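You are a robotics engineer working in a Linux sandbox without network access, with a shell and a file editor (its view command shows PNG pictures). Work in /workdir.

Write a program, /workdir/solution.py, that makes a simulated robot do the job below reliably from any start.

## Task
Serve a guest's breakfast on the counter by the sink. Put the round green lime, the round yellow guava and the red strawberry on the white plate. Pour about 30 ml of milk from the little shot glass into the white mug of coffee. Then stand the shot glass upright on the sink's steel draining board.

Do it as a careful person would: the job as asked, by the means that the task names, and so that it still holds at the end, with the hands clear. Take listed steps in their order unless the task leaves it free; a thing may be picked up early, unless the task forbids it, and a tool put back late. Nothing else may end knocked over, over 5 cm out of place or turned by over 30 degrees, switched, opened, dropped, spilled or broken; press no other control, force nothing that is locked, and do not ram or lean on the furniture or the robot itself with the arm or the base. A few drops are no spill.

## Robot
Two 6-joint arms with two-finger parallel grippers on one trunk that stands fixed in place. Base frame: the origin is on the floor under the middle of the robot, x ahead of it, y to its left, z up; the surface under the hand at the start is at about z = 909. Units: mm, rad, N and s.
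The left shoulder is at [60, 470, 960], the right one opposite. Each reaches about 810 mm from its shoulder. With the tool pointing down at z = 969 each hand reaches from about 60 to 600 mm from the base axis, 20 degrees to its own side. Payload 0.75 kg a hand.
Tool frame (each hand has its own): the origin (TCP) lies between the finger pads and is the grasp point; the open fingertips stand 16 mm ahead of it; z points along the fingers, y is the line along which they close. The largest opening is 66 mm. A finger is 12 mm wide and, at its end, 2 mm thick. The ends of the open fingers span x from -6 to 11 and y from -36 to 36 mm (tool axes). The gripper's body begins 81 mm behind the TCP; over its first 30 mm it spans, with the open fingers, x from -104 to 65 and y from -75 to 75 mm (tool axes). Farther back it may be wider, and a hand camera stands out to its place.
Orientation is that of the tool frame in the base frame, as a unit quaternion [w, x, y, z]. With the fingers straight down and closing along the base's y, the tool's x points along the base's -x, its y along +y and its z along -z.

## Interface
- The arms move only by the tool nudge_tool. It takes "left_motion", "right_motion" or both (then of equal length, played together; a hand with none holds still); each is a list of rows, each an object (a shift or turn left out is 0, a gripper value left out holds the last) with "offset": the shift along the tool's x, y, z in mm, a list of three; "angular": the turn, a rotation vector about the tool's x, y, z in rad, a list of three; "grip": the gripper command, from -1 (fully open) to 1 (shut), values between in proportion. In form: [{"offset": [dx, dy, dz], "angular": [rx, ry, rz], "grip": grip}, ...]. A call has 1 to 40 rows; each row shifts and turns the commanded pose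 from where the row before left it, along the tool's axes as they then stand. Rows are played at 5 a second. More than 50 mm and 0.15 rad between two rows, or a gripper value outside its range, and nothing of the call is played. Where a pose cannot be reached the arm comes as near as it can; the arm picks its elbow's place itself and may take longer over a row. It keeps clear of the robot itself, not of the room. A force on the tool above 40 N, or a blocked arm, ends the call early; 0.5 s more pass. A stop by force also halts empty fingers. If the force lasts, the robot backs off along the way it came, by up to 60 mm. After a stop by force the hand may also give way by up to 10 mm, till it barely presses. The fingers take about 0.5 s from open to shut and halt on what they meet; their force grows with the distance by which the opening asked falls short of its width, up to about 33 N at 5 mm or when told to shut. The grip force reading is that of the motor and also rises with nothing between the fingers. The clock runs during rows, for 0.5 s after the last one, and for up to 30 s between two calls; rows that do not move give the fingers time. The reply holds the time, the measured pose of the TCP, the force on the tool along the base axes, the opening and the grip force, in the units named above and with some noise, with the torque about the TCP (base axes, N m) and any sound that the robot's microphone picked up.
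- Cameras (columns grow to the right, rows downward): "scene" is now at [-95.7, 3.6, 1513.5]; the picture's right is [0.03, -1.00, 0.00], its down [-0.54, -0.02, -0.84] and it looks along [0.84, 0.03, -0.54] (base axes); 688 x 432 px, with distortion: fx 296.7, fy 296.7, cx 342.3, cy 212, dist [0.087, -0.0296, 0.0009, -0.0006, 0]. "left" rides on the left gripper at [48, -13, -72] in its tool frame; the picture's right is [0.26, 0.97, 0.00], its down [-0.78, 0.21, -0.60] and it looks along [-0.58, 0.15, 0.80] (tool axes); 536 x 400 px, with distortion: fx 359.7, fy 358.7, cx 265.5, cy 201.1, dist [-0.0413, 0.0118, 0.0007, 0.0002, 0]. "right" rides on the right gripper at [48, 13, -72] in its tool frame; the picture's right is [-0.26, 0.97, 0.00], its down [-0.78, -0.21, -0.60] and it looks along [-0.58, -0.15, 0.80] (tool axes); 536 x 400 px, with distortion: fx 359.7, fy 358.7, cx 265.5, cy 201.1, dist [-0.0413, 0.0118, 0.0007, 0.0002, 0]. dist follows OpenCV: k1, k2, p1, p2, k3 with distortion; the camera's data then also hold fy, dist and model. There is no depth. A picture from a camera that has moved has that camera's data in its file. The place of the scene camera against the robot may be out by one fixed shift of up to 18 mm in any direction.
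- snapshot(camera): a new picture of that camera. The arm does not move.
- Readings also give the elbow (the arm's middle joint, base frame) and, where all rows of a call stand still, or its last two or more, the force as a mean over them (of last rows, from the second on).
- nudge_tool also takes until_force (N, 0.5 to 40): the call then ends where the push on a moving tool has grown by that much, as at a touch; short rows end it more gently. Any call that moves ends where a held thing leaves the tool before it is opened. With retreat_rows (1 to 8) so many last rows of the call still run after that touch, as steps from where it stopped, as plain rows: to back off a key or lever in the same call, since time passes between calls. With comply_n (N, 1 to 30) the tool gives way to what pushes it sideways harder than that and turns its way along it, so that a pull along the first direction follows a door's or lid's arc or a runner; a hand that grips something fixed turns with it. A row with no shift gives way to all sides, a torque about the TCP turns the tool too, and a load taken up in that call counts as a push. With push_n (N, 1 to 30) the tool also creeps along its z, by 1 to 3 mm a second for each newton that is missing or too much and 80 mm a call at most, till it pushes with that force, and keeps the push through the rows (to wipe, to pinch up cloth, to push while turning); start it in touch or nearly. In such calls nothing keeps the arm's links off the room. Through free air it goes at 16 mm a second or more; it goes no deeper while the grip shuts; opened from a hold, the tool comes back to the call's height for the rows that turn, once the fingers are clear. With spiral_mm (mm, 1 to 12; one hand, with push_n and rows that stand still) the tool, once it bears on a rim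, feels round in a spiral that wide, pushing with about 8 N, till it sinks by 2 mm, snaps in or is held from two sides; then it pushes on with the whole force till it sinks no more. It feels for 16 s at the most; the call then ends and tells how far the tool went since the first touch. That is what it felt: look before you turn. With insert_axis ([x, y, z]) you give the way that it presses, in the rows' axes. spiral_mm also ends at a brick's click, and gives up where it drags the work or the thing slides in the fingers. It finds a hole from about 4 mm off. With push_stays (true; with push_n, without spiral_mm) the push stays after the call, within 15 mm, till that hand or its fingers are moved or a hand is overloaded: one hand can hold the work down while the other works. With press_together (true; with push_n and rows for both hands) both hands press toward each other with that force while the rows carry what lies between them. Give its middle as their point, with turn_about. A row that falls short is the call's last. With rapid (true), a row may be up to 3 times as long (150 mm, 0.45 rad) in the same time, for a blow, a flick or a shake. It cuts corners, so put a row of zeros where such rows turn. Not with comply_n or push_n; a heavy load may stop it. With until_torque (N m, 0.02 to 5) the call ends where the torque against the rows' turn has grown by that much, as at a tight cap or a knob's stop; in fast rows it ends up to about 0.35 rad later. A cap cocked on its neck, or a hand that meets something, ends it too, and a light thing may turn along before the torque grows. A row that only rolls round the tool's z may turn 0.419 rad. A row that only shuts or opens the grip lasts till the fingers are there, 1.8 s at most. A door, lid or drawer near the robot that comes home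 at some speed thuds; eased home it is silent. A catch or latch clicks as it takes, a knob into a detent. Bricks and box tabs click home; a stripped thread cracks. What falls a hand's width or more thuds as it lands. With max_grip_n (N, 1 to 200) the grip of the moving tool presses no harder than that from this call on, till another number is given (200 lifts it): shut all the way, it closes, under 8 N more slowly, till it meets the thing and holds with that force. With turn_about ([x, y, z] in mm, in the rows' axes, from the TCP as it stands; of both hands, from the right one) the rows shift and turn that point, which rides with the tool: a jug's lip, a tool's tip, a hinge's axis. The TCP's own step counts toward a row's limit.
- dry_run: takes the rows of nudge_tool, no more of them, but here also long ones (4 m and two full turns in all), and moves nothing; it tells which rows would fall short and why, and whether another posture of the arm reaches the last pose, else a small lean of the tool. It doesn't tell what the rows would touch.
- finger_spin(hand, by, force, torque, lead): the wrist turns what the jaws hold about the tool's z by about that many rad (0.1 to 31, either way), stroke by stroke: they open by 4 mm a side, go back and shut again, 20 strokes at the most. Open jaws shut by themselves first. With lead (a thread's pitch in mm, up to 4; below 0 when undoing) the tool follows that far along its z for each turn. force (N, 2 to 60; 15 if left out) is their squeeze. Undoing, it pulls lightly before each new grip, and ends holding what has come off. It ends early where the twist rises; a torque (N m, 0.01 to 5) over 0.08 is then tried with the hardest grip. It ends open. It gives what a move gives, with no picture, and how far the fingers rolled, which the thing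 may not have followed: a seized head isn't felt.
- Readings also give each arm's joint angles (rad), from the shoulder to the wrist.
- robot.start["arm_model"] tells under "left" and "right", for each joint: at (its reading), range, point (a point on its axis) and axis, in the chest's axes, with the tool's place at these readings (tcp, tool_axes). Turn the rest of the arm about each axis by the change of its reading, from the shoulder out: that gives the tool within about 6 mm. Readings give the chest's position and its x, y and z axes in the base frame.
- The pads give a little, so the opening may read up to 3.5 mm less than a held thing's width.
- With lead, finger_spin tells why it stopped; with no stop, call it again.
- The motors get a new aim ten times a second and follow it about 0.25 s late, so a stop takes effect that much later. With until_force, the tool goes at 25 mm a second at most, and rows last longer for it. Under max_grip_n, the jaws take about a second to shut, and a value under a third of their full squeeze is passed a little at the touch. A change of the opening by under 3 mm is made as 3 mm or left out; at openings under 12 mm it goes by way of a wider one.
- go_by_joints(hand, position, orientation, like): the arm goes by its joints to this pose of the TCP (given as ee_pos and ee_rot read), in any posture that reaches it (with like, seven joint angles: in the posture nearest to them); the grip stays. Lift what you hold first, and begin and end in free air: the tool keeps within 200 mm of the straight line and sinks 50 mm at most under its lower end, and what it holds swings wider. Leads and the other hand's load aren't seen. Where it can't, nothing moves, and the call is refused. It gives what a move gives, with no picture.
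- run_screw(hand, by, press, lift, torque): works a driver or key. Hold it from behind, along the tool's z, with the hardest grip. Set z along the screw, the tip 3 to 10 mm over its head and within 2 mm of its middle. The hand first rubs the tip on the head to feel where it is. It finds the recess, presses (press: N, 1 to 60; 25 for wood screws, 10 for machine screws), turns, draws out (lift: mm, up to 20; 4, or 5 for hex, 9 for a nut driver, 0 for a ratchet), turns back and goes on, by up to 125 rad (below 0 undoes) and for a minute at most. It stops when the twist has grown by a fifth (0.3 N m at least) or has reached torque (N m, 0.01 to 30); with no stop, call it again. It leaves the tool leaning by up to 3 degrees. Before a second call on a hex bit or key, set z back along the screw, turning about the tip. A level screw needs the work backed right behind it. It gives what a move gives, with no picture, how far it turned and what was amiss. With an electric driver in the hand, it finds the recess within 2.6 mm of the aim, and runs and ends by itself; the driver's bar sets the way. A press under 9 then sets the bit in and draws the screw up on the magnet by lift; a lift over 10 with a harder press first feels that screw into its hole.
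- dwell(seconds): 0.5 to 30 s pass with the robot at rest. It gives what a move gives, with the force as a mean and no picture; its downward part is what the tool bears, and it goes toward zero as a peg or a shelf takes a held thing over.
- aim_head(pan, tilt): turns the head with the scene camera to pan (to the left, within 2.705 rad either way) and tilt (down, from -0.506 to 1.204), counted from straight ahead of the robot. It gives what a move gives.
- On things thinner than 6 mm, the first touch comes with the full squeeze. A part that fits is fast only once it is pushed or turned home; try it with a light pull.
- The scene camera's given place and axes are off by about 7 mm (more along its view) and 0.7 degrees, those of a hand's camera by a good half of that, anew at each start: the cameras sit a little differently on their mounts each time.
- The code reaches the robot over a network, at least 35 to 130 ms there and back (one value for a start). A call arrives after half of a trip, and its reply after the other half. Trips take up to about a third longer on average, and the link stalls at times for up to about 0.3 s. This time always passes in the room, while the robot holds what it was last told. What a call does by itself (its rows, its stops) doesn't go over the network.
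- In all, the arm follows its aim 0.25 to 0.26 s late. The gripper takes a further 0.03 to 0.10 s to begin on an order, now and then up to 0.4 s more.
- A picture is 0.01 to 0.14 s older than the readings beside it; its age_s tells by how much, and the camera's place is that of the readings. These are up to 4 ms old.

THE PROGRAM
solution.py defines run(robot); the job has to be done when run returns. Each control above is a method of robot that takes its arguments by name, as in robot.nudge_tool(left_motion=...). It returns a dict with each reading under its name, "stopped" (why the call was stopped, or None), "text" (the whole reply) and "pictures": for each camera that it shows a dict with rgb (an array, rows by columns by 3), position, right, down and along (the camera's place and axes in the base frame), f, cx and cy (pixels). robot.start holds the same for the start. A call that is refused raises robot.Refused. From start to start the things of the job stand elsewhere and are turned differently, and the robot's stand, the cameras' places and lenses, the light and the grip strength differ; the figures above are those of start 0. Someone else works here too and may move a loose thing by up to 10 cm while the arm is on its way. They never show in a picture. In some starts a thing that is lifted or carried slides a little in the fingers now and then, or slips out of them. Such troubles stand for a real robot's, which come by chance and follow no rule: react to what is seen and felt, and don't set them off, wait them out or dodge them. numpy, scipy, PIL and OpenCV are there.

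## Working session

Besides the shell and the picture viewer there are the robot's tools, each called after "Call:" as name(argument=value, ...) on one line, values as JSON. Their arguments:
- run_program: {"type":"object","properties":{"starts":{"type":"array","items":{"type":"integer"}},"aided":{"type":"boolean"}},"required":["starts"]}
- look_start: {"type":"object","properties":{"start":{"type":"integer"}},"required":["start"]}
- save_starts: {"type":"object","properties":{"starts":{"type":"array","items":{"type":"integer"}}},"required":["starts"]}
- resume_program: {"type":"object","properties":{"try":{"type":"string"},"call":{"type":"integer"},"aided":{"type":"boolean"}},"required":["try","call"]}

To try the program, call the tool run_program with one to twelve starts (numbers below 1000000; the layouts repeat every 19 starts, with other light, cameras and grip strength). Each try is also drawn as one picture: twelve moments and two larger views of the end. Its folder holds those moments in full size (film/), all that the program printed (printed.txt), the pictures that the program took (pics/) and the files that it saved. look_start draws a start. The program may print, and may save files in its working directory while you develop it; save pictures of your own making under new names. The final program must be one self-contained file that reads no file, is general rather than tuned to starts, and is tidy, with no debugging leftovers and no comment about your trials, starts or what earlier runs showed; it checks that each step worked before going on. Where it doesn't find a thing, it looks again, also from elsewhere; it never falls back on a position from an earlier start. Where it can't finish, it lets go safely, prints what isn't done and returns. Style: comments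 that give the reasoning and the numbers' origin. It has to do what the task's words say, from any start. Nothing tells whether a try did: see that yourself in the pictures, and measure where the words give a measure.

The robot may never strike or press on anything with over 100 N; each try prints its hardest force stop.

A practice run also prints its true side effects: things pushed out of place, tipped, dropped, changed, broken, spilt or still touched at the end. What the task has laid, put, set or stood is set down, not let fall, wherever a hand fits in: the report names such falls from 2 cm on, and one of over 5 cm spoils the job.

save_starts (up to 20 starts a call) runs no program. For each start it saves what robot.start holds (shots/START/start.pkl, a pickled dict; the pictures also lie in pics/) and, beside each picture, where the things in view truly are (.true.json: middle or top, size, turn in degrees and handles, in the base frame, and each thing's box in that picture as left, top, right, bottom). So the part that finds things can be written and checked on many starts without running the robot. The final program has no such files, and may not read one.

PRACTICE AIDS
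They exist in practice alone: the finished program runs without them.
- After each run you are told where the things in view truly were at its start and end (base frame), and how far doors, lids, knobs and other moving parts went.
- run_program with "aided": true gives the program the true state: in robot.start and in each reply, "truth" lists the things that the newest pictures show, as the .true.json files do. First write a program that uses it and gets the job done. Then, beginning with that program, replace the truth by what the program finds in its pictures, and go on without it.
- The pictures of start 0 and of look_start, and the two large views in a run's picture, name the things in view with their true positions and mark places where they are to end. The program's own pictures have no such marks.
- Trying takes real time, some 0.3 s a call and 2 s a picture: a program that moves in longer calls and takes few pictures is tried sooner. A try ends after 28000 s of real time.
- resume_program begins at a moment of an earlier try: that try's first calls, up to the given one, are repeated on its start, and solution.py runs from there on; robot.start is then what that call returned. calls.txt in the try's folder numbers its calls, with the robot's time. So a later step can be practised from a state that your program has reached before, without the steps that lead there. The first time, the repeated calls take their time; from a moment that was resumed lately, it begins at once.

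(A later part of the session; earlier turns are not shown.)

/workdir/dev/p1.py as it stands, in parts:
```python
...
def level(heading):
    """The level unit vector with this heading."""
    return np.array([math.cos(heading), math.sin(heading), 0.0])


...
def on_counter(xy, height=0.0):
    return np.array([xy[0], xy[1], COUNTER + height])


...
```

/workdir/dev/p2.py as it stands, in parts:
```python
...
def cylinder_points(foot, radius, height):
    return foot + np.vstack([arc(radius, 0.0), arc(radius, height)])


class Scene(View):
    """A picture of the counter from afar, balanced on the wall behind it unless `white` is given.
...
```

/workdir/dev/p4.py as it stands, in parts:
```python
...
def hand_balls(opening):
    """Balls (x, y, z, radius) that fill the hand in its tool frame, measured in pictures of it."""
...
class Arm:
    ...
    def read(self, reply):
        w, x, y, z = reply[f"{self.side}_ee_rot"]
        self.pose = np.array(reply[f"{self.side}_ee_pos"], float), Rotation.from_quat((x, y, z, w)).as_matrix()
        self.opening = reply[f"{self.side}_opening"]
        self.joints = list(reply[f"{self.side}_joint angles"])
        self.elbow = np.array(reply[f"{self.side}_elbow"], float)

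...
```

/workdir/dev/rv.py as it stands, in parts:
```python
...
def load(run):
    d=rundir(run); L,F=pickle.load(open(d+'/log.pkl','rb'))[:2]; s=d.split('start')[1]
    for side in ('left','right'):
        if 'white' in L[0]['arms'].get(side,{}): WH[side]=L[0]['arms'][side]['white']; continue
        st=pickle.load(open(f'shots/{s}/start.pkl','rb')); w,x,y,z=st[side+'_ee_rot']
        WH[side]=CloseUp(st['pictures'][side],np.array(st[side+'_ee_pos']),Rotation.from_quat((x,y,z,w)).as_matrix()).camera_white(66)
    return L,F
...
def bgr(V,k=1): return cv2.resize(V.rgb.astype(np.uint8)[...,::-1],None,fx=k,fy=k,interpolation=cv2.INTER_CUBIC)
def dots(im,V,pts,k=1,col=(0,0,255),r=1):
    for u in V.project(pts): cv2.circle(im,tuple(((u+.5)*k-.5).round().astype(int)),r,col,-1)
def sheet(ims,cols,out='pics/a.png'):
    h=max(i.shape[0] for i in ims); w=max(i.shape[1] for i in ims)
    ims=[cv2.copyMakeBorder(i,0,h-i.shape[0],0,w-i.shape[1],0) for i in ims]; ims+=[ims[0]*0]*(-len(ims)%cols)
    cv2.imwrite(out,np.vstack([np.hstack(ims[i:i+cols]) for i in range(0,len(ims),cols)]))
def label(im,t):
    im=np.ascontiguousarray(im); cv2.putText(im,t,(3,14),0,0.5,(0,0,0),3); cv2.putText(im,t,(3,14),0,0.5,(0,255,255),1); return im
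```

```bash
cd /workdir && sed -n 1,360p dev/p5.py
```

```text
# ---------------------------------------------------------------------------------------------
# Looking over the counter

class Lookout:
    """Keeps the room up to date from the scene camera, and learns how far that camera is off."""

    HEAD = ((0.0, 0.75), (0.3, 0.55), (-0.3, 0.95))       # pan and tilt; the first centres the counter

    def __init__(self, robot, room, left, right):
        self.robot, self.room, self.left, self.right = robot, room, left, right
        self.scale_shift = None       # along the camera's view, from the plate's seeming size
        self.level_shift = np.zeros(3)            # over the counter, from what the hands measure
        self.not_glass = []
        self.boards = []              # sights of the board, less the level shift: it is fixed
        self.trust_anew()

    def trust_anew(self):
        """Counts all that is known of the camera's error as one vote, beside those to come."""
        self.votes = [self.level_shift]

    def measured(self, name, foot):
        """Takes a hand camera's place for a thing, and moves all else by the error that it shows."""
        error = on_counter(foot) - self.room.at[name]
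        if np.linalg.norm(error) < 35:        # a larger one is no camera's: the thing was moved
            self.votes.append(self.level_shift + error)
            change = np.median(self.votes, axis=0) - self.level_shift
            self.level_shift = self.level_shift + change
            self.room.shift(change)
        self.room.at[name] = on_counter(foot)

    def scene(self, hidden=()):
        picture = self.robot.snapshot(camera="scene")["pictures"]["scene"]
        if self.scale_shift is None:
            scene = Scene(picture)
            plate = scene.things().get("plate")
            if plate is None:
                return scene
            too_high = (scene.eye[2] - COUNTER - PLATE_HEIGHT) * (1 - PLATE_SEEMS / scene.plate_rim(plate)[1])
            self.scale_shift = np.clip(too_high, -35, 35) * np.array([0.8, 0.0, -1.0])
        return Scene(picture, self.scale_shift + self.level_shift, hidden)

    def past(self, arm):
        """A scene picture in which the forearm, the hand and its load are marked as hiding things."""
        (tcp, hand), balls = arm.pose, arm.balls()
        forearm = np.c_[line(tcp - WRIST_TO_TCP * hand[:, 2], arm.elbow, 9), np.full(9, 32.0)]
        return self.scene(np.vstack([np.c_[tcp + balls[:, :3] @ hand.T, balls[:, 3]], forearm]))

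    def park(self, arm):
        if len(arm.load):             # on the way the hand turns, which would empty a glass
            raise Trouble(f"the {arm.side} hand is not empty")
        if np.linalg.norm(arm.goal[0] - arm.home[0]) > 5:
            if self.room.clutter is None:     # at the start both hands are high above everything
                arm.move(arm.home)
            else:
                self.room.travel(arm, arm.home, room=30.0, step=45.0)
        arm.regain()

    def survey(self, *wanted):
        """Finds everything anew with the hands parked, and looks on while a wanted thing is missing."""
        room, found = self.room, {}
        self.park(self.left)
        self.park(self.right)
        for pan, tilt in self.HEAD:
            self.robot.aim_head(pan=pan, tilt=tilt)
            scene = self.scene()
            things = scene.things(self.not_glass)
            if not found:
                room.bottles = scene.bottles()
                known = [(foot, FRUITS[name][0] / 2 + 2, FRUITS[name][2])
                         for name, foot in things.items() if name in FRUITS]
                known += [(things["plate"], PLATE_RADIUS + 3, PLATE_HEIGHT)] if "plate" in things else []
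                room.clutter, room.clutter_shift = scene.clutter(known), np.zeros(3)
            if "board" in things:
                self.boards.append(things["board"] - self.level_shift)
            if self.boards:
                found["board"] = np.median(self.boards[:5], axis=0) + self.level_shift
            if "mug" in things and "mug" not in found:
                room.handle = scene.handle(things["mug"])
            room.at = found = {**things, **found}
            if all(name in found for name in wanted):
                return
        self.robot.aim_head(pan=self.HEAD[0][0], tilt=self.HEAD[0][1])
        self.search_from_above([name for name in wanted if name in FRUITS])

    def search_from_above(self, fruits):
        """Looks behind things for fruit, with the right hand's camera along the counter's front edge."""
        room, arm = self.room, self.right
        for y in (-130.0, -370.0, -610.0):
            if all(name in room.at for name in fruits):
                break
            room.travel(arm, (np.array([230.0, y, 1200.0]), arm.home[1]), step=45.0)
            room.at = {**Scene(arm.picture(), white=arm.white).fruits(room.at.get("plate")), **room.at}


# ---------------------------------------------------------------------------------------------
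# The fruit

class FruitServer:
    GRIP = {"lime": 6, "guava": 6, "strawberry": 4}      # N; soft food keeps a dent from 7 on
    # Where each goes on the plate, in degrees: the first farthest from the incoming hand, and the
    # small one in front, where the others do not hide it.
    PLACE = {"lime": 95, "guava": -25, "strawberry": -145}
    SPREAD = 33.0                     # from the plate's middle: 57 mm between two fruits' middles
    CARRY = PLATE_HEIGHT + 15         # the fruit's underside on the way: it has not far to fall
    # The two looks on the way down, from the grasp in tool axes: both have the fruit in mid-picture.
    FAR, NEAR = np.array([60.0, 12.0, -100.0]), np.array([25.0, 0.0, -50.0])
    TRIES = 5

    def __init__(self, arm, room, lookout):
        self.arm, self.room, self.lookout = arm, room, lookout

    def missing(self):
        """The fruits that the last look has not shown well inside the plate's rim."""
        return [name for name in FRUITS
                if name not in self.room.at or not self.room.on_plate(self.room.at[name], 25.0)]

    def serve(self):
        """Serves fruit by fruit, with a look over the counter before each and after the last."""
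        tries = dict.fromkeys(FRUITS, 0)
        while True:
            self.lookout.survey("plate", *FRUITS)
            to_do = [name for name in self.missing() if name in self.room.at and tries[name] < self.TRIES]
            if not to_do or "plate" not in self.room.at:
                return
            name = to_do[0]
            tries[name] += 1
            try:
                self.pick(name)
                self.place(name)
            except Trouble as trouble:
                print(f"Looking for the {name} again: {trouble}.")
                self.let_go()

    def let_go(self):
        """Lowers what the hand may still hold as far as there is room, and draws the open hand back."""
        arm, room = self.arm, self.room
        if len(arm.load) and arm.opening > 15:
            spot = arm.goal[0] + arm.goal[1] @ arm.load[0, :3]
            poses = [self.held_over(spot, arm.goal[1], room.floor(spot) + h) for h in range(3, 150, 6)]
            lowest = poses[int(np.argmax(room.gaps(arm.balls(), poses, ["plate"]) > 0))]
            with suppress(Trouble):   # a stop on the way down means that the fruit rests on something
                arm.move(lowest, step=10.0)
        arm.release()
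        arm.move(shifted(arm.goal, 20 * UP - 50 * arm.goal[1][:, 2]), step=15.0)
        arm.regain()
        arm.wait(2.0)                 # what has slipped comes to rest

    def hands(self, spot):
        """Ways to point the hand at a spot, each with its cost: plumb and straight out is best."""
        for pitch in np.radians((90, 75, 62)):
            for swing in np.radians(range(-90, 91, 15)):
                yield (tool_axes(self.arm.heading_to(spot) + swing, pitch),
                       2 * abs(swing) + 8 * (math.pi / 2 - pitch))

    def grasp(self, name, hand):
        """The fruit's middle goes 3 mm ahead of the TCP, or so far that the tips clear the counter by 5."""
        foot, half = self.room.at[name], FRUITS[name][2] / 2
        middle = on_counter(foot, self.room.floor(foot) + half)
        return middle - hand @ (PAD + (0, 0, max(3.0, 21 - half))), hand

    def choose_grasp(self, name, long_way=None):
        """The hand's axes that keep 15 mm from the neighbours and close across the fruit's long way.

        The costs count in mm of missing room.
        """
        foot, (length, width, _) = self.room.at[name], FRUITS[name]
        without = [name, "plate"] if self.room.on_plate(foot) else [name]

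        def cost(hand, awkward):
            pose = self.grasp(name, hand)
            poses = [pose, shifted(pose, -25 * hand[:, 2]), shifted(pose, hand @ self.NEAR)]
            gap = self.room.gaps(hand_balls(WIDEST), poses, without).min()
            skew = 0 if long_way is None else (hand[:, 1] @ level(long_way)) ** 2
            return (awkward + max(15 - gap, 0) + 60 * (length / width - 1) * skew
                    + 300 * strain(self.arm.side, poses + [shifted(pose, 45 * UP)]))
        return min(self.hands(foot), key=lambda way: cost(*way))[0]

    def sight(self, name, within):
        """Measures the fruit's place anew with the hand's camera. Returns its long way."""
        foot = self.room.at[name]
        seen = self.arm.look().fruit(name, foot, self.room.floor(foot))
        if seen is None or apart(seen[0], foot) > within:
            raise Trouble("it is not where it was")
        self.room.at[name] = seen[0]
        return seen[1]

    def pick(self, name):
        """Closes in by three looks; each leaves an error of about a tenth of its distance."""
        arm, room = self.arm, self.room
        from_afar = room.at[name]
        hand = self.choose_grasp(name)
        room.travel(arm, shifted(self.grasp(name, hand), hand @ self.FAR), step=45.0)
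        hand = self.choose_grasp(name, self.sight(name, 60.0))
        room.travel(arm, shifted(self.grasp(name, hand), hand @ self.NEAR), room=8.0)
        self.sight(name, 25.0)
        arm.move(shifted(self.grasp(name, hand), -32 * hand[:, 2]), self.grasp(name, hand), step=12.0)
        for _ in range(3):
            arm.settle()
            self.sight(name, 15.0)
            if apart(self.grasp(name, hand)[0], arm.pose[0]) < 3.5:
                break
            arm.move(self.grasp(name, hand), step=5.0)
        foot, room.at[name] = room.at[name], from_afar
        self.lookout.measured(name, foot)
        arm.grip(0.0, self.GRIP[name])
        self.check_hold(name)
        half = FRUITS[name][2] / 2
        middle = (on_counter(foot, room.floor(foot) + half) - arm.pose[0]) @ arm.pose[1]
        arm.load = np.array([[middle[0], 0.0, middle[2], half]])
        del room.at[name]

    def check_hold(self, name):
        """The opening must suit the fruit: the pads give by 3.5 mm, and its ends are narrower."""
        length, width, _ = FRUITS[name]
        if not width - 11 < self.arm.opening < length + 4:
            raise Trouble(f"the fingers are {self.arm.opening:.0f} mm apart")

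    def sag(self, name):
        """How much lower than at the grasp the held fruit seems to the hand's camera."""
        arm = self.arm
        middle = arm.pose[0] + arm.pose[1] @ arm.load[0, :3]
        view = arm.look()
        seen = view.fruit(name, middle, middle[2] - COUNTER - arm.load[0, 3])
        if seen is None:
            return 0.0
        # A lower fruit lies on a steeper ray, which comes down to the old height nearer to the camera.
        return (apart(view.eye, middle) / apart(view.eye, seen[0]) - 1) * (view.eye[2] - middle[2])

    def held_over(self, spot, hand, height):
        """The pose that holds the fruit with its underside this high above the spot."""
        return on_counter(spot, height + self.arm.load[0, 3]) - hand @ self.arm.load[0, :3], hand

    def choose_place(self, name):
        """The spot on the plate and the hand's axes that leave the opening fingers 8 mm of room."""
        arm, plate = self.arm, self.room.at["plate"]
        balls = np.vstack([hand_balls(arm.opening + 12), arm.load + (0, 0, 0, 3)])
        ways = []
        for swing in (0, 30, -30, 60, -60, 90, -90, 120, -120, 180):
            spot = plate + self.SPREAD * level(math.radians(self.PLACE[name] + swing))
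            for hand, awkward in self.hands(spot):
                poses = [self.held_over(spot, hand, h) for h in (PLATE_FLOOR, self.CARRY)]
                gap = self.room.gaps(balls, poses, ["plate"]).min()
                rolling = 3 * np.linalg.norm(turn_of(arm.goal[1].T @ hand))
                ways.append((awkward + rolling + abs(swing) / 10 + 2 * max(8 - gap, 0)
                             + 300 * strain(arm.side, poses), spot, hand))
        return min(ways, key=lambda way: way[0])[1:]

    def carry_to_plate(self, name):
        """Brings the fruit over its spot, and sees that the plate is still under it."""
        arm, room = self.arm, self.room
        lifted = arm.goal
        for looks in range(4):
            self.check_hold(name)
            spot, hand = self.choose_place(name)
            room.travel(arm, self.held_over(spot, hand, self.CARRY), room=10.0)
            plate = self.lookout.past(arm).plate(round_about(room.at["plate"]))
            # A plate that was just seen from aside and does not show now is right under the hand.
            if looks > 0 if plate is None else apart(plate, room.at["plate"]) < 15:
                return spot, hand
            room.travel(arm, lifted, room=10.0)       # out of the way of a clear look
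            scene = self.lookout.past(arm)
            plate = scene.plate(round_about(room.at["plate"]))
            if plate is None:
                break
            room.at["plate"] = scene.plate_rim(plate)[0]
            room.at.update({other: foot for other, foot in scene.fruits(plate).items() if other != name})
        raise Trouble("the plate is not where it was")

    def place(self, name):
        arm, room = self.arm, self.room
        arm.move(shifted(arm.goal, self.CARRY * UP), step=12.0)
        spot, hand = self.carry_to_plate(name)
        slid = float(np.clip(self.sag(name), 0.0, 15.0))
        self.check_hold(name)
        # 3 mm of air: the hand's height is not known better, and a press would dent the fruit.
        arm.move(self.held_over(spot, hand, PLATE_FLOOR + 3 + slid), step=10.0)
        arm.settle(3.0)
        arm.release(arm.opening + 12)
        room.at[name] = spot
        arm.move(shifted(arm.goal, -55 * hand[:, 2]), step=15.0)
        arm.grip(WIDEST)


# ---------------------------------------------------------------------------------------------
# The milk

def milk_up_to(height):
    """Millilitres in the upright glass: a cone's frustum."""
    a, b = glass_radius(GLASS_FLOOR) - GLASS_WALL, glass_radius(height) - GLASS_WALL
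    return math.pi * (height - GLASS_FLOOR) * (a * a + a * b + b * b) / 3000


def milk_kept_at(tilt):
    """Millilitres that the tilted glass holds below its lip, summed over slices across its axis."""
    z = np.linspace(GLASS_FLOOR, GLASS_HEIGHT, 200)
    r = glass_radius(z) - GLASS_WALL
    dry = np.clip((r[-1] - (GLASS_HEIGHT - z) / math.tan(tilt)) / r, -1, 1)
    return float(np.mean(r * r * (np.arccos(dry) - dry * np.sqrt(1 - dry * dry)))) * (z[-1] - z[0]) / 1000


def tilt_that_keeps(ml):
    tilts = np.radians(np.arange(88.0, 1.0, -1.0))
    return float(np.interp(ml, [milk_kept_at(t) for t in tilts], tilts))


def evenly(poses, swing):
    """Poses along `poses`, as few as keep each turn between them within `swing`, equally spaced."""
    turns = np.cumsum([0.0] + [np.linalg.norm(turn_of(a[1].T @ b[1])) for a, b in zip(poses, poses[1:])])
    result = []
    for angle in np.linspace(0, turns[-1], math.ceil(turns[-1] / swing) + 1):
        i = min(int(np.searchsorted(turns, angle, side="right")) - 1, len(poses) - 2)
        share = (angle - turns[i]) / max(turns[i + 1] - turns[i], 1e-9)
        (a, hand_a), (b, hand_b) = poses[i], poses[i + 1]
        result.append((a + share * (b - a), hand_a @ turn(share * turn_of(hand_a.T @ hand_b))))
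    return result


class MilkServer:
    WANTED, CLOSE_ENOUGH = 30.0, 2.5  # ml; a level is read to about 1 ml
    PITCH = math.radians(45)          # of the fingers; the hand's camera then looks level at the glass
    # The glass lies flat on the pads a third of the way from the TCP to the fingertips. They take it
    # above its centre of mass, at about 37 mm when full, and so low that the camera sees all the milk.
    ON_PADS, GRIP_HEIGHT = PAD + (0, 0, 5), 47.0          # tool frame; mm above the foot
    TOUCH, GRIP = 6, 25               # N; under 8 the fingers close slowly, so that nothing slops over
    GENTLY = 8.0                      # mm a row, or 40 mm/s, for carrying: the milk is 10 mm from the rim
    # The fingers may catch a sliding glass as late as at its rim, 33 mm on; so that much room is kept
    # under its foot, and 9 mm for the arm's sag, over the mug and on the way down to the counter.
    SLIDE = GLASS_HEIGHT - GRIP_HEIGHT + 9
    HOVER = MUG_HEIGHT + SLIDE
    FIT = 0.46                        # a glass fits with 0.5 to 0.8, other white things with 0.4 at most
    # Spreads for CloseUp.glass: round a firm hold, and round one where it has slid down or swung.
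    FIRM, SLID = (2.0, 1.5, 4.0, 0.06, 0.03), (3.0, 1.5, 10.0, 0.15, 0.03)
    DREGS = GLASS_FLOOR + 9           # up to here there is milk in the glass after any pour
    TRIES = 8

    def __init__(self, arm, room, lookout):
        self.arm, self.room, self.lookout = arm, room, lookout
        self.foot = self.axis = None  # of the held glass, in the tool frame
        # What the hand is off by, as the standing glass shows: its lean (tool frame), and in height.
        self.leans, self.height_error = [np.zeros(3)], 0.0
        self.picked_at = self.let_go_at = None
        self.full = self.level = GLASS_FLOOR      # the milk's height before the first pour, and now
        self.style = None             # of pouring: see `tilted`
        self.begun = self.unread = False          # there was a pour; one since the level was read
        self.up_in_pour = None        # the vertical in the tool frame at that pour's deepest tilt
        self.tilt_error = 0.0         # by how much a pour falls short of its tilt
        self.tipping = self.loose = self.stands = False
        self.doubts = 0               # how often the glass could not be made out in the fingers

    def poured(self):
        return milk_up_to(self.full) - milk_up_to(self.level)

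    def serve(self):
        """Picks, pours and stands the glass. After a trouble it begins with a new look and grip."""
        for tries_left in range(self.TRIES, 0, -1):
            try:
                if tries_left < self.TRIES:
                    self.recover()
```

```bash
cd /workdir && sed -n 361,720p dev/p5.py
```

```text
                self.pick()
                if tries_left > 2:    # the last tries are kept for standing the glass, poured or not
                    self.pour()
                self.stand()
                if self.poured() > self.WANTED - 2 * self.CLOSE_ENOUGH or tries_left <= 3:
                    return
                print("Taking the glass again: standing, it shows that too little is poured.")
            except Trouble as trouble:
                print(f"Trying again with the glass: {trouble}.")
        self.recover()

    def recover(self):
        """Empties the hand: a glass that it still has is righted and set down where it was taken."""
        arm = self.arm
        if self.foot is not None:
            foot = arm.goal[0] + arm.goal[1] @ self.foot
            if self.holds():
                height = self.HOVER if self.tipping else self.foot_height() + 10
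                arm.move(self.upright(foot, height, heading_of(arm.goal[1][:, 2])), swing=0.149)
                self.tipping = False
                arm.regain()
                self.set_down(self.picked_at)
                return
            self.foot, self.let_go_at = None, on_counter(foot)
            arm.move(shifted(arm.goal, 30 * UP), step=12.0)       # opening here could brush its rim
        arm.release()
        arm.move(self.drawn_back(arm.goal, 50), step=12.0)
        arm.regain()

    # Picking it up

    def plumb(self, heading):
        """The true vertical as the readings have it, for a hand that points this way."""
        return unit(UP + tool_axes(heading, self.PITCH) @ np.mean(self.leans, axis=0))

    def grasp(self, foot, heading):
        """The pose whose pads lie flat on the standing glass, so that closing does not tip it."""
        up = self.plumb(heading)
        hand = turn(np.cross(UP, up)) @ tool_axes(heading, self.PITCH)
        return foot + self.GRIP_HEIGHT * up - hand @ self.ON_PADS, hand

    @staticmethod
    def ahead(pose):
        return unit(np.cross(pose[1][:, 1], UP))

    def drawn_back(self, pose, by):
        """The hand comes and goes on a slope of 30 degrees, which keeps the whole glass in view."""
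        return shifted(pose, by * (0.5 * UP - 0.87 * self.ahead(pose)))

    def choose_heading(self, foot):
        """The heading, as straight out from the shoulder as may be, that leaves the hand 25 mm of room."""
        def cost(swing):
            pose = self.grasp(foot, self.arm.heading_to(foot) + swing)
            poses = [self.drawn_back(pose, by) for by in range(0, 126, 25)]
            gap = self.room.gaps(hand_balls(WIDEST), poses, ["glass"], False).min()
            return (8 * abs(swing) + max(25 - gap, 0)
                    + 300 * strain(self.arm.side, poses + [shifted(pose, 110 * UP)]))
        return self.arm.heading_to(foot) + min(np.radians(range(-80, 81, 10)), key=cost)

    def sight(self, foot, spread):
        """Measures the standing glass within about `spread` of this foot: its foot, lean and level."""
        view = self.arm.look()
        up = self.plumb(heading_of(self.ahead(self.arm.pose)))
        surely_milk = self.DREGS if self.begun else 50.0      # the wanted 30 ml stand 55 mm high
        seen, axis, fit = view.glass(foot, up, (spread, spread, 4.0, 0.06, 0.06), surely_milk)
        if fit < self.FIT or apart(seen, foot) > 3 * spread:
            raise Trouble("it is not where it was")
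        return seen, (axis - UP) @ view.hand, view.milk_level(seen, axis)

    def find(self):
        """Brings the hand before the glass, with the fingertips still above its rim."""
        room, lookout = self.room, self.lookout
        if self.let_go_at is None:
            lookout.survey("mug", "glass", "board")
        else:                         # nearly empty, it would hardly show from afar
            lookout.survey("mug", "board")
            room.at["glass"], self.let_go_at = self.let_go_at, None
        unseen = [name for name in ("mug", "glass", "board") if name not in room.at]
        if unseen:
            lookout.not_glass.clear()
            raise Trouble(f"the {unseen[0]} does not show")
        foot = room.at["glass"]
        lookout.not_glass = [*lookout.not_glass[-1:], foot]       # till the hand's camera has seen it
        heading = self.choose_heading(foot)
        room.travel(self.arm, self.drawn_back(self.grasp(foot, heading), 125), step=45.0)
        foot, lean, height = self.sight(foot, 14.0)
        self.leans = [lean]
        lookout.not_glass.clear()
        return foot, heading, height

    def close_in(self):
        """Brings the open fingers round the glass. Returns its foot and axis, and notes its level."""
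        arm = self.arm
        foot, heading, height = self.find()
        heights = [height]
        for back in (50, 0, 0, 0):
            arm.move(self.drawn_back(self.grasp(foot, heading), back), step=12.0)
            arm.settle(4.0 if back else 2.0)
            foot, lean, height = self.sight(foot, 7.0 if back else 4.0)
            self.leans.append(lean)
            heights.append(height)
            # The lean is surer as a mean, and the place at the grip's height surer than the foot's.
            foot = foot + self.GRIP_HEIGHT * (UP + arm.pose[1] @ lean - self.plumb(heading))
            off = arm.pose[0] - self.grasp(foot, heading)[0]
            if abs(off @ level(heading)) < 4 and abs(off @ arm.pose[1][:, 1]) < 2.5 and abs(off[2]) < 4:
                break
        heights = [height for height in heights if height is not None]
        if not heights:
            raise Trouble("the milk's level does not show")
        self.note_level(np.median(heights))
        return foot, self.plumb(heading)

    def pick(self):
        arm = self.arm
        foot, axis = self.close_in()
        self.lookout.trust_anew()     # this hand's own error counts for half from here on
        self.lookout.measured("glass", foot)
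        self.picked_at, self.style = self.room.at.pop("glass"), None
        self.height_error = COUNTER - foot[2]
        self.loose = self.stands = False
        arm.grip(0.0, self.TOUCH)
        self.note_hold(foot, axis)
        arm.grip(0.0, self.GRIP)
        arm.move(shifted(arm.goal, 25 * UP), step=self.GENTLY)
        self.check_hold()

    def holds(self):
        return 27 < self.arm.opening < 42     # 33 to 40 mm of glass, less what the pads give

    def foot_height(self):
        return (self.arm.goal[0] + self.arm.goal[1] @ self.foot)[2] - COUNTER + self.height_error

    def sits_well(self):
        """It may slide by 12 mm and swing by 16 degrees, but not creep out to the fingertips."""
        from_pads = self.foot + self.GRIP_HEIGHT * self.axis - self.ON_PADS
        outward, swing = np.cross((0, 1, 0), self.axis), math.asin(-self.axis[2]) - self.PITCH
        return abs(from_pads @ self.axis) < 12 and from_pads @ outward < 8 and abs(swing) < math.radians(16)

    def note_hold(self, foot, axis):
        tcp, hand = self.arm.pose
        self.foot, self.axis = (foot - tcp) @ hand, axis @ hand
        self.arm.load = np.array([(*(self.foot + h * self.axis), GLASS_RIM) for h in (-3, 17, 40, 63)])

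    def check_hold(self):
        """Measures how the glass sits in the fingers. Returns the milk's level, or None.

        A glass that is not made out counts as loose; from the third such doubt on, the feel of the
        fingers has to do.
        """
        arm = self.arm
        if not self.holds():
            raise Trouble(f"the fingers are {arm.opening:.0f} mm apart")
        view, (tcp, hand) = arm.look(), arm.pose
        foot, axis = tcp + hand @ self.foot, hand @ self.axis
        surely_milk = self.DREGS if self.unread else max(self.level - 2, self.DREGS)
        firm = view.glass(foot, axis, self.FIRM, surely_milk)
        slid = view.glass(foot - 12 * axis, axis, self.SLID, surely_milk)
        foot, axis, fit = slid if slid[2] > firm[2] + 0.03 else firm
        if fit < self.FIT:
            self.doubts += 1
            self.loose |= self.doubts < 3
            return None
        self.note_hold(foot, axis)
        self.loose |= not self.sits_well()
        return view.milk_level(foot, axis)

    def error_shown(self, height):
        """By how much the last pour fell short of its tilt, if it has left this level.

        The glass counts as it sits now, so that a swing in the fingers is not made up for twice.
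        """
        return math.acos(self.up_in_pour @ self.axis) - tilt_that_keeps(milk_up_to(height))

    def note_level(self, height):
        if not self.begun:
            self.full = height
        if self.up_in_pour is not None:
            self.tilt_error = float(np.clip(self.error_shown(height), -0.1, 0.12))
        self.level, self.unread, self.up_in_pour = height, False, None

    # Pouring

    def upright(self, spot, height, heading):
        """The pose that holds the glass plumb with its foot this high above the spot."""
        hand = tool_axes(heading, self.PITCH)
        hand = turn(np.cross(hand @ self.axis, self.plumb(heading))) @ hand
        return on_counter(spot, height - self.height_error) - hand @ self.foot, hand

    def tilted(self, style, tilt, gap=18.0):
        """The pose that holds the glass at this tilt with its lip over the mug, `gap` clear of the rim.

        The style is the hand's heading, the sense in which its wrist rolls, and by how much it nods
        first. The roll does most of the work, as that joint alone turns briskly with the lip at rest.
        """
        heading, sense, nod = style
        mug = self.room.at["mug"]
        hand, axis, plumb = self.upright(mug, 0.0, heading)[1], self.axis, self.plumb(heading)
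        # Rolling swings the glass round a cone, whose last 6 degrees of tilt would come too slowly.
        nod = min(np.clip(nod, -tilt, tilt), 2 * math.acos(-axis[2]) - math.radians(6) - tilt)
        hand = turn(nod * np.cross(UP, level(heading))) @ hand

        def beyond(roll):
            return math.cos(tilt) - plumb @ hand @ turn((0, 0, sense * roll)) @ axis
        if beyond(0.0) < 0:
            hand = hand @ turn((0, 0, sense * (brentq(beyond, 0.0, 2.8) if beyond(2.8) > 0 else 2.8)))
        up = turn(np.cross(plumb, UP)) @ hand @ axis
        way = level(heading_of(up) if tilt > 0.01 else heading)
        # The lip goes past the mug's middle, since the first milk runs back along the steep wall.
        past = float(np.interp(math.degrees(tilt), (45, 70), (14.0, 5.0)))
        cos, sin = math.cos(tilt), max(math.sin(tilt), 0.01)
        # Either the foot is over the rim, or it hangs outside and the wall must clear the rim.
        height = min(GLASS_HEIGHT * cos + gap, ((MUG_RADIUS + past) * cos + gap) / sin)
        lip = on_counter(mug, MUG_HEIGHT + height - self.height_error) + past * way
        middle = lip - GLASS_RIM * (cos * way - sin * UP) - GLASS_HEIGHT / 2 * up
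        return middle - hand @ (self.foot + GLASS_HEIGHT / 2 * self.axis), hand

    def choose_style(self):
        """The style that the arm reaches with ease and that keeps 35 mm from the bottles."""
        arm, mug = self.arm, self.room.at["mug"]

        def cost(style):
            heading, sense, nod = style
            poses = [self.tilted(style, tilt) for tilt in np.radians((0, 15, 30, 50, 65, 80))]
            gap = self.room.gaps(arm.balls(), poses, ["mug"], False).min()
            return (15 * abs(heading - arm.heading_to(mug)) + 3 * (sense < 0) - 20 * nod
                    + max(35 - gap, 0) + 300 * strain(arm.side, poses))
        return min(((arm.heading_to(mug) + swing, sense, nod) for swing in np.radians(range(-30, 31, 10))
                    for sense in (1, -1) for nod in np.radians((5, -5, -15))), key=cost)

    def over_mug(self):
        return self.upright(self.room.at["mug"], self.HOVER, self.style[0])

    def see_mug(self):
        return self.lookout.past(self.arm).mug(round_about(self.room.at["mug"]), self.room.at.get("plate"))

    def hover(self):
        """Brings the glass upright over the mug, and sees that the mug is still under it."""
        arm, room = self.arm, self.room
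        for _ in range(4):
            if not self.loose:
                self.style = self.style or self.choose_style()
                room.travel(arm, self.over_mug(), room=15.0, step=self.GENTLY)
                arm.settle(4.0)
                self.check_hold()
            if self.loose:
                raise Trouble("it does not sit in the fingers as it was taken")
            mug = self.see_mug()
            if mug is not None and apart(mug, room.at["mug"]) < 10:
                return
            if mug is None:           # out of the way of a clear look
                aside = self.upright(room.at["board"], self.HOVER, arm.heading_to(room.at["board"]))
                room.travel(arm, aside, room=15.0, step=self.GENTLY)
                mug = self.see_mug()
            if mug is None:
                break
            room.at["mug"], self.style = mug, None
        raise Trouble("the mug is not where it was")

    def tip(self, tilt):
        """Tips the glass and rights it, nearly as fast as rows may turn: a slow stream clings."""
        arm, tilts = self.arm, np.linspace(0.0, tilt, 30)
        self.tipping = self.begun = self.unread = True
        arm.move(*evenly([self.tilted(self.style, t) for t in tilts], 0.135), swing=0.149)
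        arm.wait(0.8)                 # the stream runs dry
        self.up_in_pour = self.plumb(self.style[0]) @ arm.goal[1]
        back = evenly([self.tilted(self.style, t, gap=22.0) for t in tilts[::-1]], 0.135)
        arm.move(*back[1:], self.over_mug(), swing=0.149)
        self.tipping = False
        arm.wait(1.0)                 # the milk comes to rest

    def pour(self):
        """Pours by tilt, which sets what stays in the glass, and reads the level after each pour.

        The tilt may be 1.5 degrees off, or 2 ml, and too much cannot be taken back, so the first pour
        aims a little short. What it leaves tells the tilt's error, and the next makes up the rest.
        """
        for pours in range(5):
            if self.unread:
                height = self.check_hold()
                # A level that is 6 degrees' worth above what the tilt lets expect is probably misread.
                if (height is None or self.up_in_pour is None
                        or self.error_shown(height) - self.tilt_error > math.radians(6)):
                    raise Trouble("the milk's level is in doubt")
                self.note_level(height)
            if self.poured() > self.WANTED - self.CLOSE_ENOUGH or pours == 4:
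                return
            self.hover()
            short = 1.0 if self.poured() < 10 else 0.0
            self.tip(tilt_that_keeps(milk_up_to(self.full) - self.WANTED + short) + self.tilt_error)

    # Standing it

    def choose_spot(self):
        """The board's middle, or up to 40 mm from it where a neighbour stands too near."""
        def cost(spot):
            pose = self.grasp(spot, self.choose_heading(spot))
            gap = self.room.gaps(np.vstack([hand_balls(WIDEST), self.arm.load]), [pose], clutter=False)[0]
            return max(30 - gap, 0) + apart(spot, self.room.at["board"]) / 4
        return min((self.room.at["board"] + (x, y, 0) for x in (0, -40, 40) for y in (0, -25, 25)), key=cost)

    def set_down(self, spot):
        """Lowers the glass onto the spot, lets go and draws back. Returns where its foot stands."""
        arm, room = self.arm, self.room
        heading = self.choose_heading(spot)
        # Across first and then straight down, which clears the mug even if it has just been moved.
        for height in (max(self.foot_height(), self.SLIDE), self.SLIDE):
            room.travel(arm, self.upright(spot, height, heading), room=15.0, step=2 * self.GENTLY)
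        self.check_hold()
        height = self.SLIDE if self.loose else 12     # a loose glass may hang lower than it seems
        arm.move(self.upright(spot, height, heading), step=self.GENTLY)
        # The force reading drowns in friction, but the soft arm stays behind when the foot touches.
        behind = arm.pose[0][2] - arm.goal[0][2]
        for _ in range(int(height / 3) + 5):
            arm.move(shifted(arm.goal, -3 * UP))
            if arm.pose[0][2] - arm.goal[0][2] > behind + 4:
                break
        foot = on_counter(arm.pose[0] + arm.pose[1] @ self.foot)
        arm.release(arm.opening + 8)  # a little first: the glass settles between the fingers
        self.foot, self.let_go_at, room.at["glass"] = None, foot, foot
        arm.grip(WIDEST)
        arm.move(self.drawn_back(arm.goal, 80), step=12.0)
        return foot

    def stand(self):
        """Stands the glass on the board, sees it upright there, and reads its level once more."""
        foot = self.set_down(self.choose_spot())
        height = self.sight(foot - self.height_error * UP, 7.0)[2]
        self.stands = True
        if height is not None and not self.unread:
            self.note_level(height)


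# ---------------------------------------------------------------------------------------------

def run(robot):
    room = Room()
    left, right = Arm(robot, "left"), Arm(robot, "right")
    lookout = Lookout(robot, room, left, right)
    fruit, milk = FruitServer(right, room, lookout), MilkServer(left, room, lookout)
    # The second round of the fruit parks both hands and sees that the plate is still as it should be.
    for step in (fruit.serve, milk.serve, fruit.serve):
        try:
            step()
        except Trouble as trouble:
            print(f"Giving up a step: {trouble}.")
    not_done = [f"the {name} is not seen on the plate" for name in fruit.missing()]
    if abs(milk.poured() - milk.WANTED) > 2 * milk.CLOSE_ENOUGH:
        not_done.append(f"{milk.poured():.0f} ml of milk are poured, not {milk.WANTED:.0f}")
    if not milk.stands:
        not_done.append("the glass is not seen standing on the draining board")
    if not_done:
        print("Not done: " + "; ".join(not_done) + ".")
    else:
        print(f"Breakfast is served, with {milk.poured():.0f} ml of milk in the coffee.")
```

```bash
cd /workdir && cat dev/x_side.py; cat dev/rv.py; cat dev/ed.py; cat dev/wrap.py; cat dev/brief.sh; ls runs | tail -15; ls runs/035_start36
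```

```text
import pickle
def run(robot):
    left = Arm(robot, "left"); out = []
    left.move(left.home); left.regain()
    for pos, heading in (((330, 470, 1170), -1.1), ((420, 430, 1170), -1.35), ((260, 330, 1200), -0.7)):
        left.move((np.array(pos, float), tool_axes(heading, math.pi / 2)), step=45.0)
        r = robot.snapshot(camera="left")
        out.append((r["pictures"]["left"], left.pose, left.white))
    pickle.dump((out, robot.start["truth"]), open("side.pkl", "wb"))
"""helpers to revisit logged runs"""
import sys
_argv=sys.argv; exec(open('dev/tscene.py').read().split("if __name__")[0]); exec(''.join(open(f'dev/p{i}.py').read() for i in (3,4,5)))
import pickle
def rundir(run):
    r,_,s=str(run).partition('.'); return sorted(glob.glob(f'runs/{int(r):03d}_start{s or chr(42)}'))[0]
WH={}
def load(run):
    d=rundir(run); L,F=pickle.load(open(d+'/log.pkl','rb'))[:2]; s=d.split('start')[1]
    for side in ('left','right'):
        if 'white' in L[0]['arms'].get(side,{}): WH[side]=L[0]['arms'][side]['white']; continue
        st=pickle.load(open(f'shots/{s}/start.pkl','rb')); w,x,y,z=st[side+'_ee_rot']
        WH[side]=CloseUp(st['pictures'][side],np.array(st[side+'_ee_pos']),Rotation.from_quat((x,y,z,w)).as_matrix()).camera_white(66)
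    return L,F
def closeup(L,i):
    e=L[i]; side=e['kw']['camera']; a=L[min(i+1,len(L)-1)]['arms'][side]
    return CloseUp(e['out']['pictures'][side],*e['arms'][side]['pose'],a['shift'],WH[side])
def bgr(V,k=1): return cv2.resize(V.rgb.astype(np.uint8)[...,::-1],None,fx=k,fy=k,interpolation=cv2.INTER_CUBIC)
def dots(im,V,pts,k=1,col=(0,0,255),r=1):
    for u in V.project(pts): cv2.circle(im,tuple(((u+.5)*k-.5).round().astype(int)),r,col,-1)
def sheet(ims,cols,out='pics/a.png'):
    h=max(i.shape[0] for i in ims); w=max(i.shape[1] for i in ims)
    ims=[cv2.copyMakeBorder(i,0,h-i.shape[0],0,w-i.shape[1],0) for i in ims]; ims+=[ims[0]*0]*(-len(ims)%cols)
    cv2.imwrite(out,np.vstack([np.hstack(ims[i:i+cols]) for i in range(0,len(ims),cols)]))
def label(im,t):
    im=np.ascontiguousarray(im); cv2.putText(im,t,(3,14),0,0.5,(0,0,0),3); cv2.putText(im,t,(3,14),0,0.5,(0,255,255),1); return im
def edit(path):
    global s,P; P=path; s=open(path).read()
def save(): open(P,'w').write(s)
def rep(a,b,new):
    global s
    i=s.index(a); j=s.index(b,i); s=s[:i]+new+s[j:]
def sub(a,b):
    global s
    assert s.count(a)==1,(a,s.count(a)); s=s.replace(a,b)

# ===== development wrapper =====
import pickle, traceback, time as _time, builtins
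LOG = []
TRUTH = {}
NOTES = []
def _truth(o):
    names = {'side plate': 'plate', 'coffee mug': 'mug', 'shot glass': 'glass', 'draining board': 'board'}
    for t in o.get('truth') or []:
        if t['name'] == 'side plate' and 'top' not in t: continue
        if 'centre' not in t and 'top' not in t: continue
        n = names.get(t['name'], t['name']); p = np.array(t.get('centre', t.get('top')), float)
        if n == 'mug': p -= 19 * level(math.radians(t['yaw']))
        if n in ('mug', 'plate', 'glass', *FRUITS) and n in TRUTH and apart(p, TRUTH[n]) > 12 and not any(len(a.load) for a in ARMS if (a.side == 'left') == (n == 'glass') and n not in ('mug', 'plate')):
            note('MOVED', n, TRUTH[n].round(), p.round())
        TRUTH[n] = p
        if n == 'glass': TRUTH['tilt'] = t.get('tilt')
def note(*a):
    s = ' '.join(str(np.round(x, 1).tolist()).replace(', ', ',') if isinstance(x, (np.ndarray, float)) else str(x) for x in a)
    NOTES.append(f'{len(LOG):3d} {s}')
def print(*a):
    note('PRINT', *a); builtins.print(*a)
class Proxy:
    def __init__(s, r): s._r = r; s.start = r.start; s.Refused = r.Refused; _truth(r.start); s.arms = []
    def __getattr__(s, name):
        def f(**kw):
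            o = getattr(s._r, name)(**kw); _truth(o)
            keep = {k: v for k, v in o.items() if k not in ('text',)}
            LOG.append(dict(name=name, kw=kw, out=keep, text=o['text'] if o['stopped'] or 'sound' in o['text'] or 'heard' in o['text'] else '', truth=dict(TRUTH),
                            arms={a.side: dict(asked=a.asked, goal=a.goal, pose=a.pose, shift=a.camera_shift, opening=a.opening, drag=a.drag, white=a.white) for a in ARMS}))
            if LOG[-1]['text']: note('TEXT', o['stopped'], *[l for l in o['text'].split('\n') if 'sound' in l or 'heard' in l])
            return o
        return f
ARMS = []; MILK = []
def _spy(cls, name, after):
    old = getattr(cls, name)
    def new(self, *a, **k):
        r = old(self, *a, **k); after(self, r, *a, **k); return r
    setattr(cls, name, new)
def _err(n, p): return (p - TRUTH[n])[:2] if n in TRUTH else p[:2]
_spy(Arm, '__init__', lambda s, r, *a: ARMS.append(s))
_spy(MilkServer, '__init__', lambda s, r, *a: MILK.append(s))
_spy(Lookout, 'survey', lambda s, r, *a: note('survey', *[x for n, p in s.room.at.items() for x in (n[:2], _err(n, p).round().astype(int))]))
FITS = []
def _inhand(s, r):
    m = (r[0] + MilkServer.GRIP_HEIGHT * r[1] - s.tcp) @ s.hand - MilkServer.ON_PADS; at = r[1] @ s.hand
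    return 'o%+.0f y%+.0f h%+.0f sw%+.0f%+.0f' % (m @ np.cross((0, 1, 0), at), m[1], m @ at, math.degrees(math.asin(-at[2])) - 45, math.degrees(at[1]))
def _fit(kind):
    def f(s, r, *a, **k):
        FITS.append(dict(kind=kind, call=len(LOG) - 1, args=a, kw=k, result=r, tcp=s.tcp, hand=s.hand, eye=s.eye))
        if kind == 'fruit': note('see', a[0], *(('err', _err(a[0], r[0]), 'size', float(r[2])) if r else ('NONE',)))
        if kind == 'glass': note('glass err', _err('glass', r[0] + 40 * r[1]), float(r[0][2] + 40 - TRUTH['glass'][2]) if 'glass' in TRUTH else '', 'tool', _inhand(s, r), 'fit %.2f' % r[2], 'tilt', TRUTH.get('tilt'))
        if kind == 'milk_level': NOTES[-1] += ' level %s' % r
    return f
for _k in ('fruit', 'glass', 'milk_level'): _spy(CloseUp, _k, _fit(_k))
_spy(Arm, 'grip', lambda s, r, *a: note('grip', s.side, '%.0f' % a[0], s.opening, 'tcp', s.pose[0], 'off', s.pose[0] - s.goal[0], 'F', np.round(LOG[-1]['out'][s.side + '_ft_force'])) if a[0] < 66 else 0)
_spy(FruitServer, 'sag', lambda s, r, n: note('sag', float(r), 'true', float((s.arm.pose[0] + s.arm.pose[1] @ s.arm.load[0, :3])[2] - TRUTH[n][2]) if n in TRUTH else ''))
_spy(MilkServer, 'tip', lambda s, r, t: note('tip', math.degrees(s.style[0]), s.style[1], math.degrees(s.style[2]), 'tilt', math.degrees(t), 'mug err', _err('mug', s.room.at['mug'])))
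def _wait(s, r, t):
    m = MILK[0] if MILK else None
    if t == 0.8 and TRUTH:
        s.robot.snapshot(camera='scene'); pl = m.plumb(m.style[0]); up = turn(np.cross(pl, UP)) @ s.pose[1] @ m.axis; way = level(heading_of(up))
        mid = s.pose[0] + s.pose[1] @ (m.foot + 40 * m.axis); tilt = math.acos(up[2])
        lip = TRUTH['glass'] + 40 * up + GLASS_RIM * (math.cos(tilt) * way - math.sin(tilt) * UP) - on_counter(TRUTH['mug'], MUG_HEIGHT)
        note('LIP along %.1f across %.1f up %.1f' % (lip @ way, lip @ np.cross(UP, way), lip[2]), 'read-true', mid - TRUTH['glass'], 'tilt read', math.degrees(tilt), 'true', TRUTH['tilt'])
_spy(Arm, 'wait', _wait)
_spy(Scene, 'mug', lambda s, r, *a: note('scene mug', 'None' if r is None else _err('mug', r)) if np.isnan(s.white).any() else 0)
_spy(Scene, 'plate', lambda s, r, *a: note('scene plate', 'None' if r is None else _err('plate', r)) if np.isnan(s.white).any() else 0)
_run = run
def run(robot):
    try: _run(Proxy(robot))
    except Exception: note(traceback.format_exc()); builtins.print(traceback.format_exc()[-600:])
    finally:
        pickle.dump((LOG, FITS), open('log.pkl', 'wb')); open('notes.txt', 'w').write('\n'.join(NOTES) + '\n')
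#!/bin/bash
# brief notes of a run
for d in runs/$(printf %03d $1)_start${2:-*}; do echo "== $d"; grep -v "see \|scene plate\|scene mug\|survey\|grip right\|sag" $d/notes.txt | awk '/glass err/{if($1==c&&l!="")l=$0; else{if(l!="")print l; l=$0}; c=$1; if(match($0,/level/)){print (f!=""&&fc==$1? f" | ":"") $0; l="";f=""} else {f=$0;fc=$1;l=""}; next}{print}' | sed -e 's/glass err [^|]* tool/gl/g' -e 's/| *[0-9]* gl/|/' -e 's/read-true [^ ]* //' -e 's/ tcp .* off/ off/' -e 's/ tilt [0-9]* |/ |/' | cut -c1-${W:-110}; done
033_start45
033_start46
033_start49
034_start50
034_start51
034_start52
034_start53
035_start36
035_start40
035_start42
035_start44
035_start45
035_start46
035_start52
035_start53
calls.txt
film
film.png
pics
printed.txt
side.pkl
solution.py
```

```bash
cd /workdir && cat > dev/vside.py <<'EOF'
exec(open('dev/rv.py').read())
ims=[]
for d in sorted(glob.glob('runs/035_start*')):
    out,truth=pickle.load(open(d+'/side.pkl','rb'))
    T={}
    for t in truth:
        n={'side plate':'plate','coffee mug':'mug','shot glass':'glass'}.get(t['name'])
        if n and ('centre' in t or 'top' in t):
            p=np.array(t.get('centre',t.get('top')),float)
            if n=='mug': p-=19*level(math.radians(t['yaw']))
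            T[n]=on_counter(p)
    for pic,pose,white in out:
        b=hand_balls(66.); hid=np.c_[pose[0]+b[:,:3]@pose[1].T,b[:,3]]
        S=Scene(pic,white=white)
        im=bgr(S)
        dots(im,S,cylinder_points(T['glass'],20,80)); dots(im,S,cylinder_points(T['mug'],40,88),col=(255,0,0))
        ims.append(label(cv2.resize(im,None,fx=.75,fy=.75,interpolation=cv2.INTER_AREA),d[-2:]))
sheet(ims[:12],3)
EOF
python3 dev/vside.py
```

```text
(no output)
```

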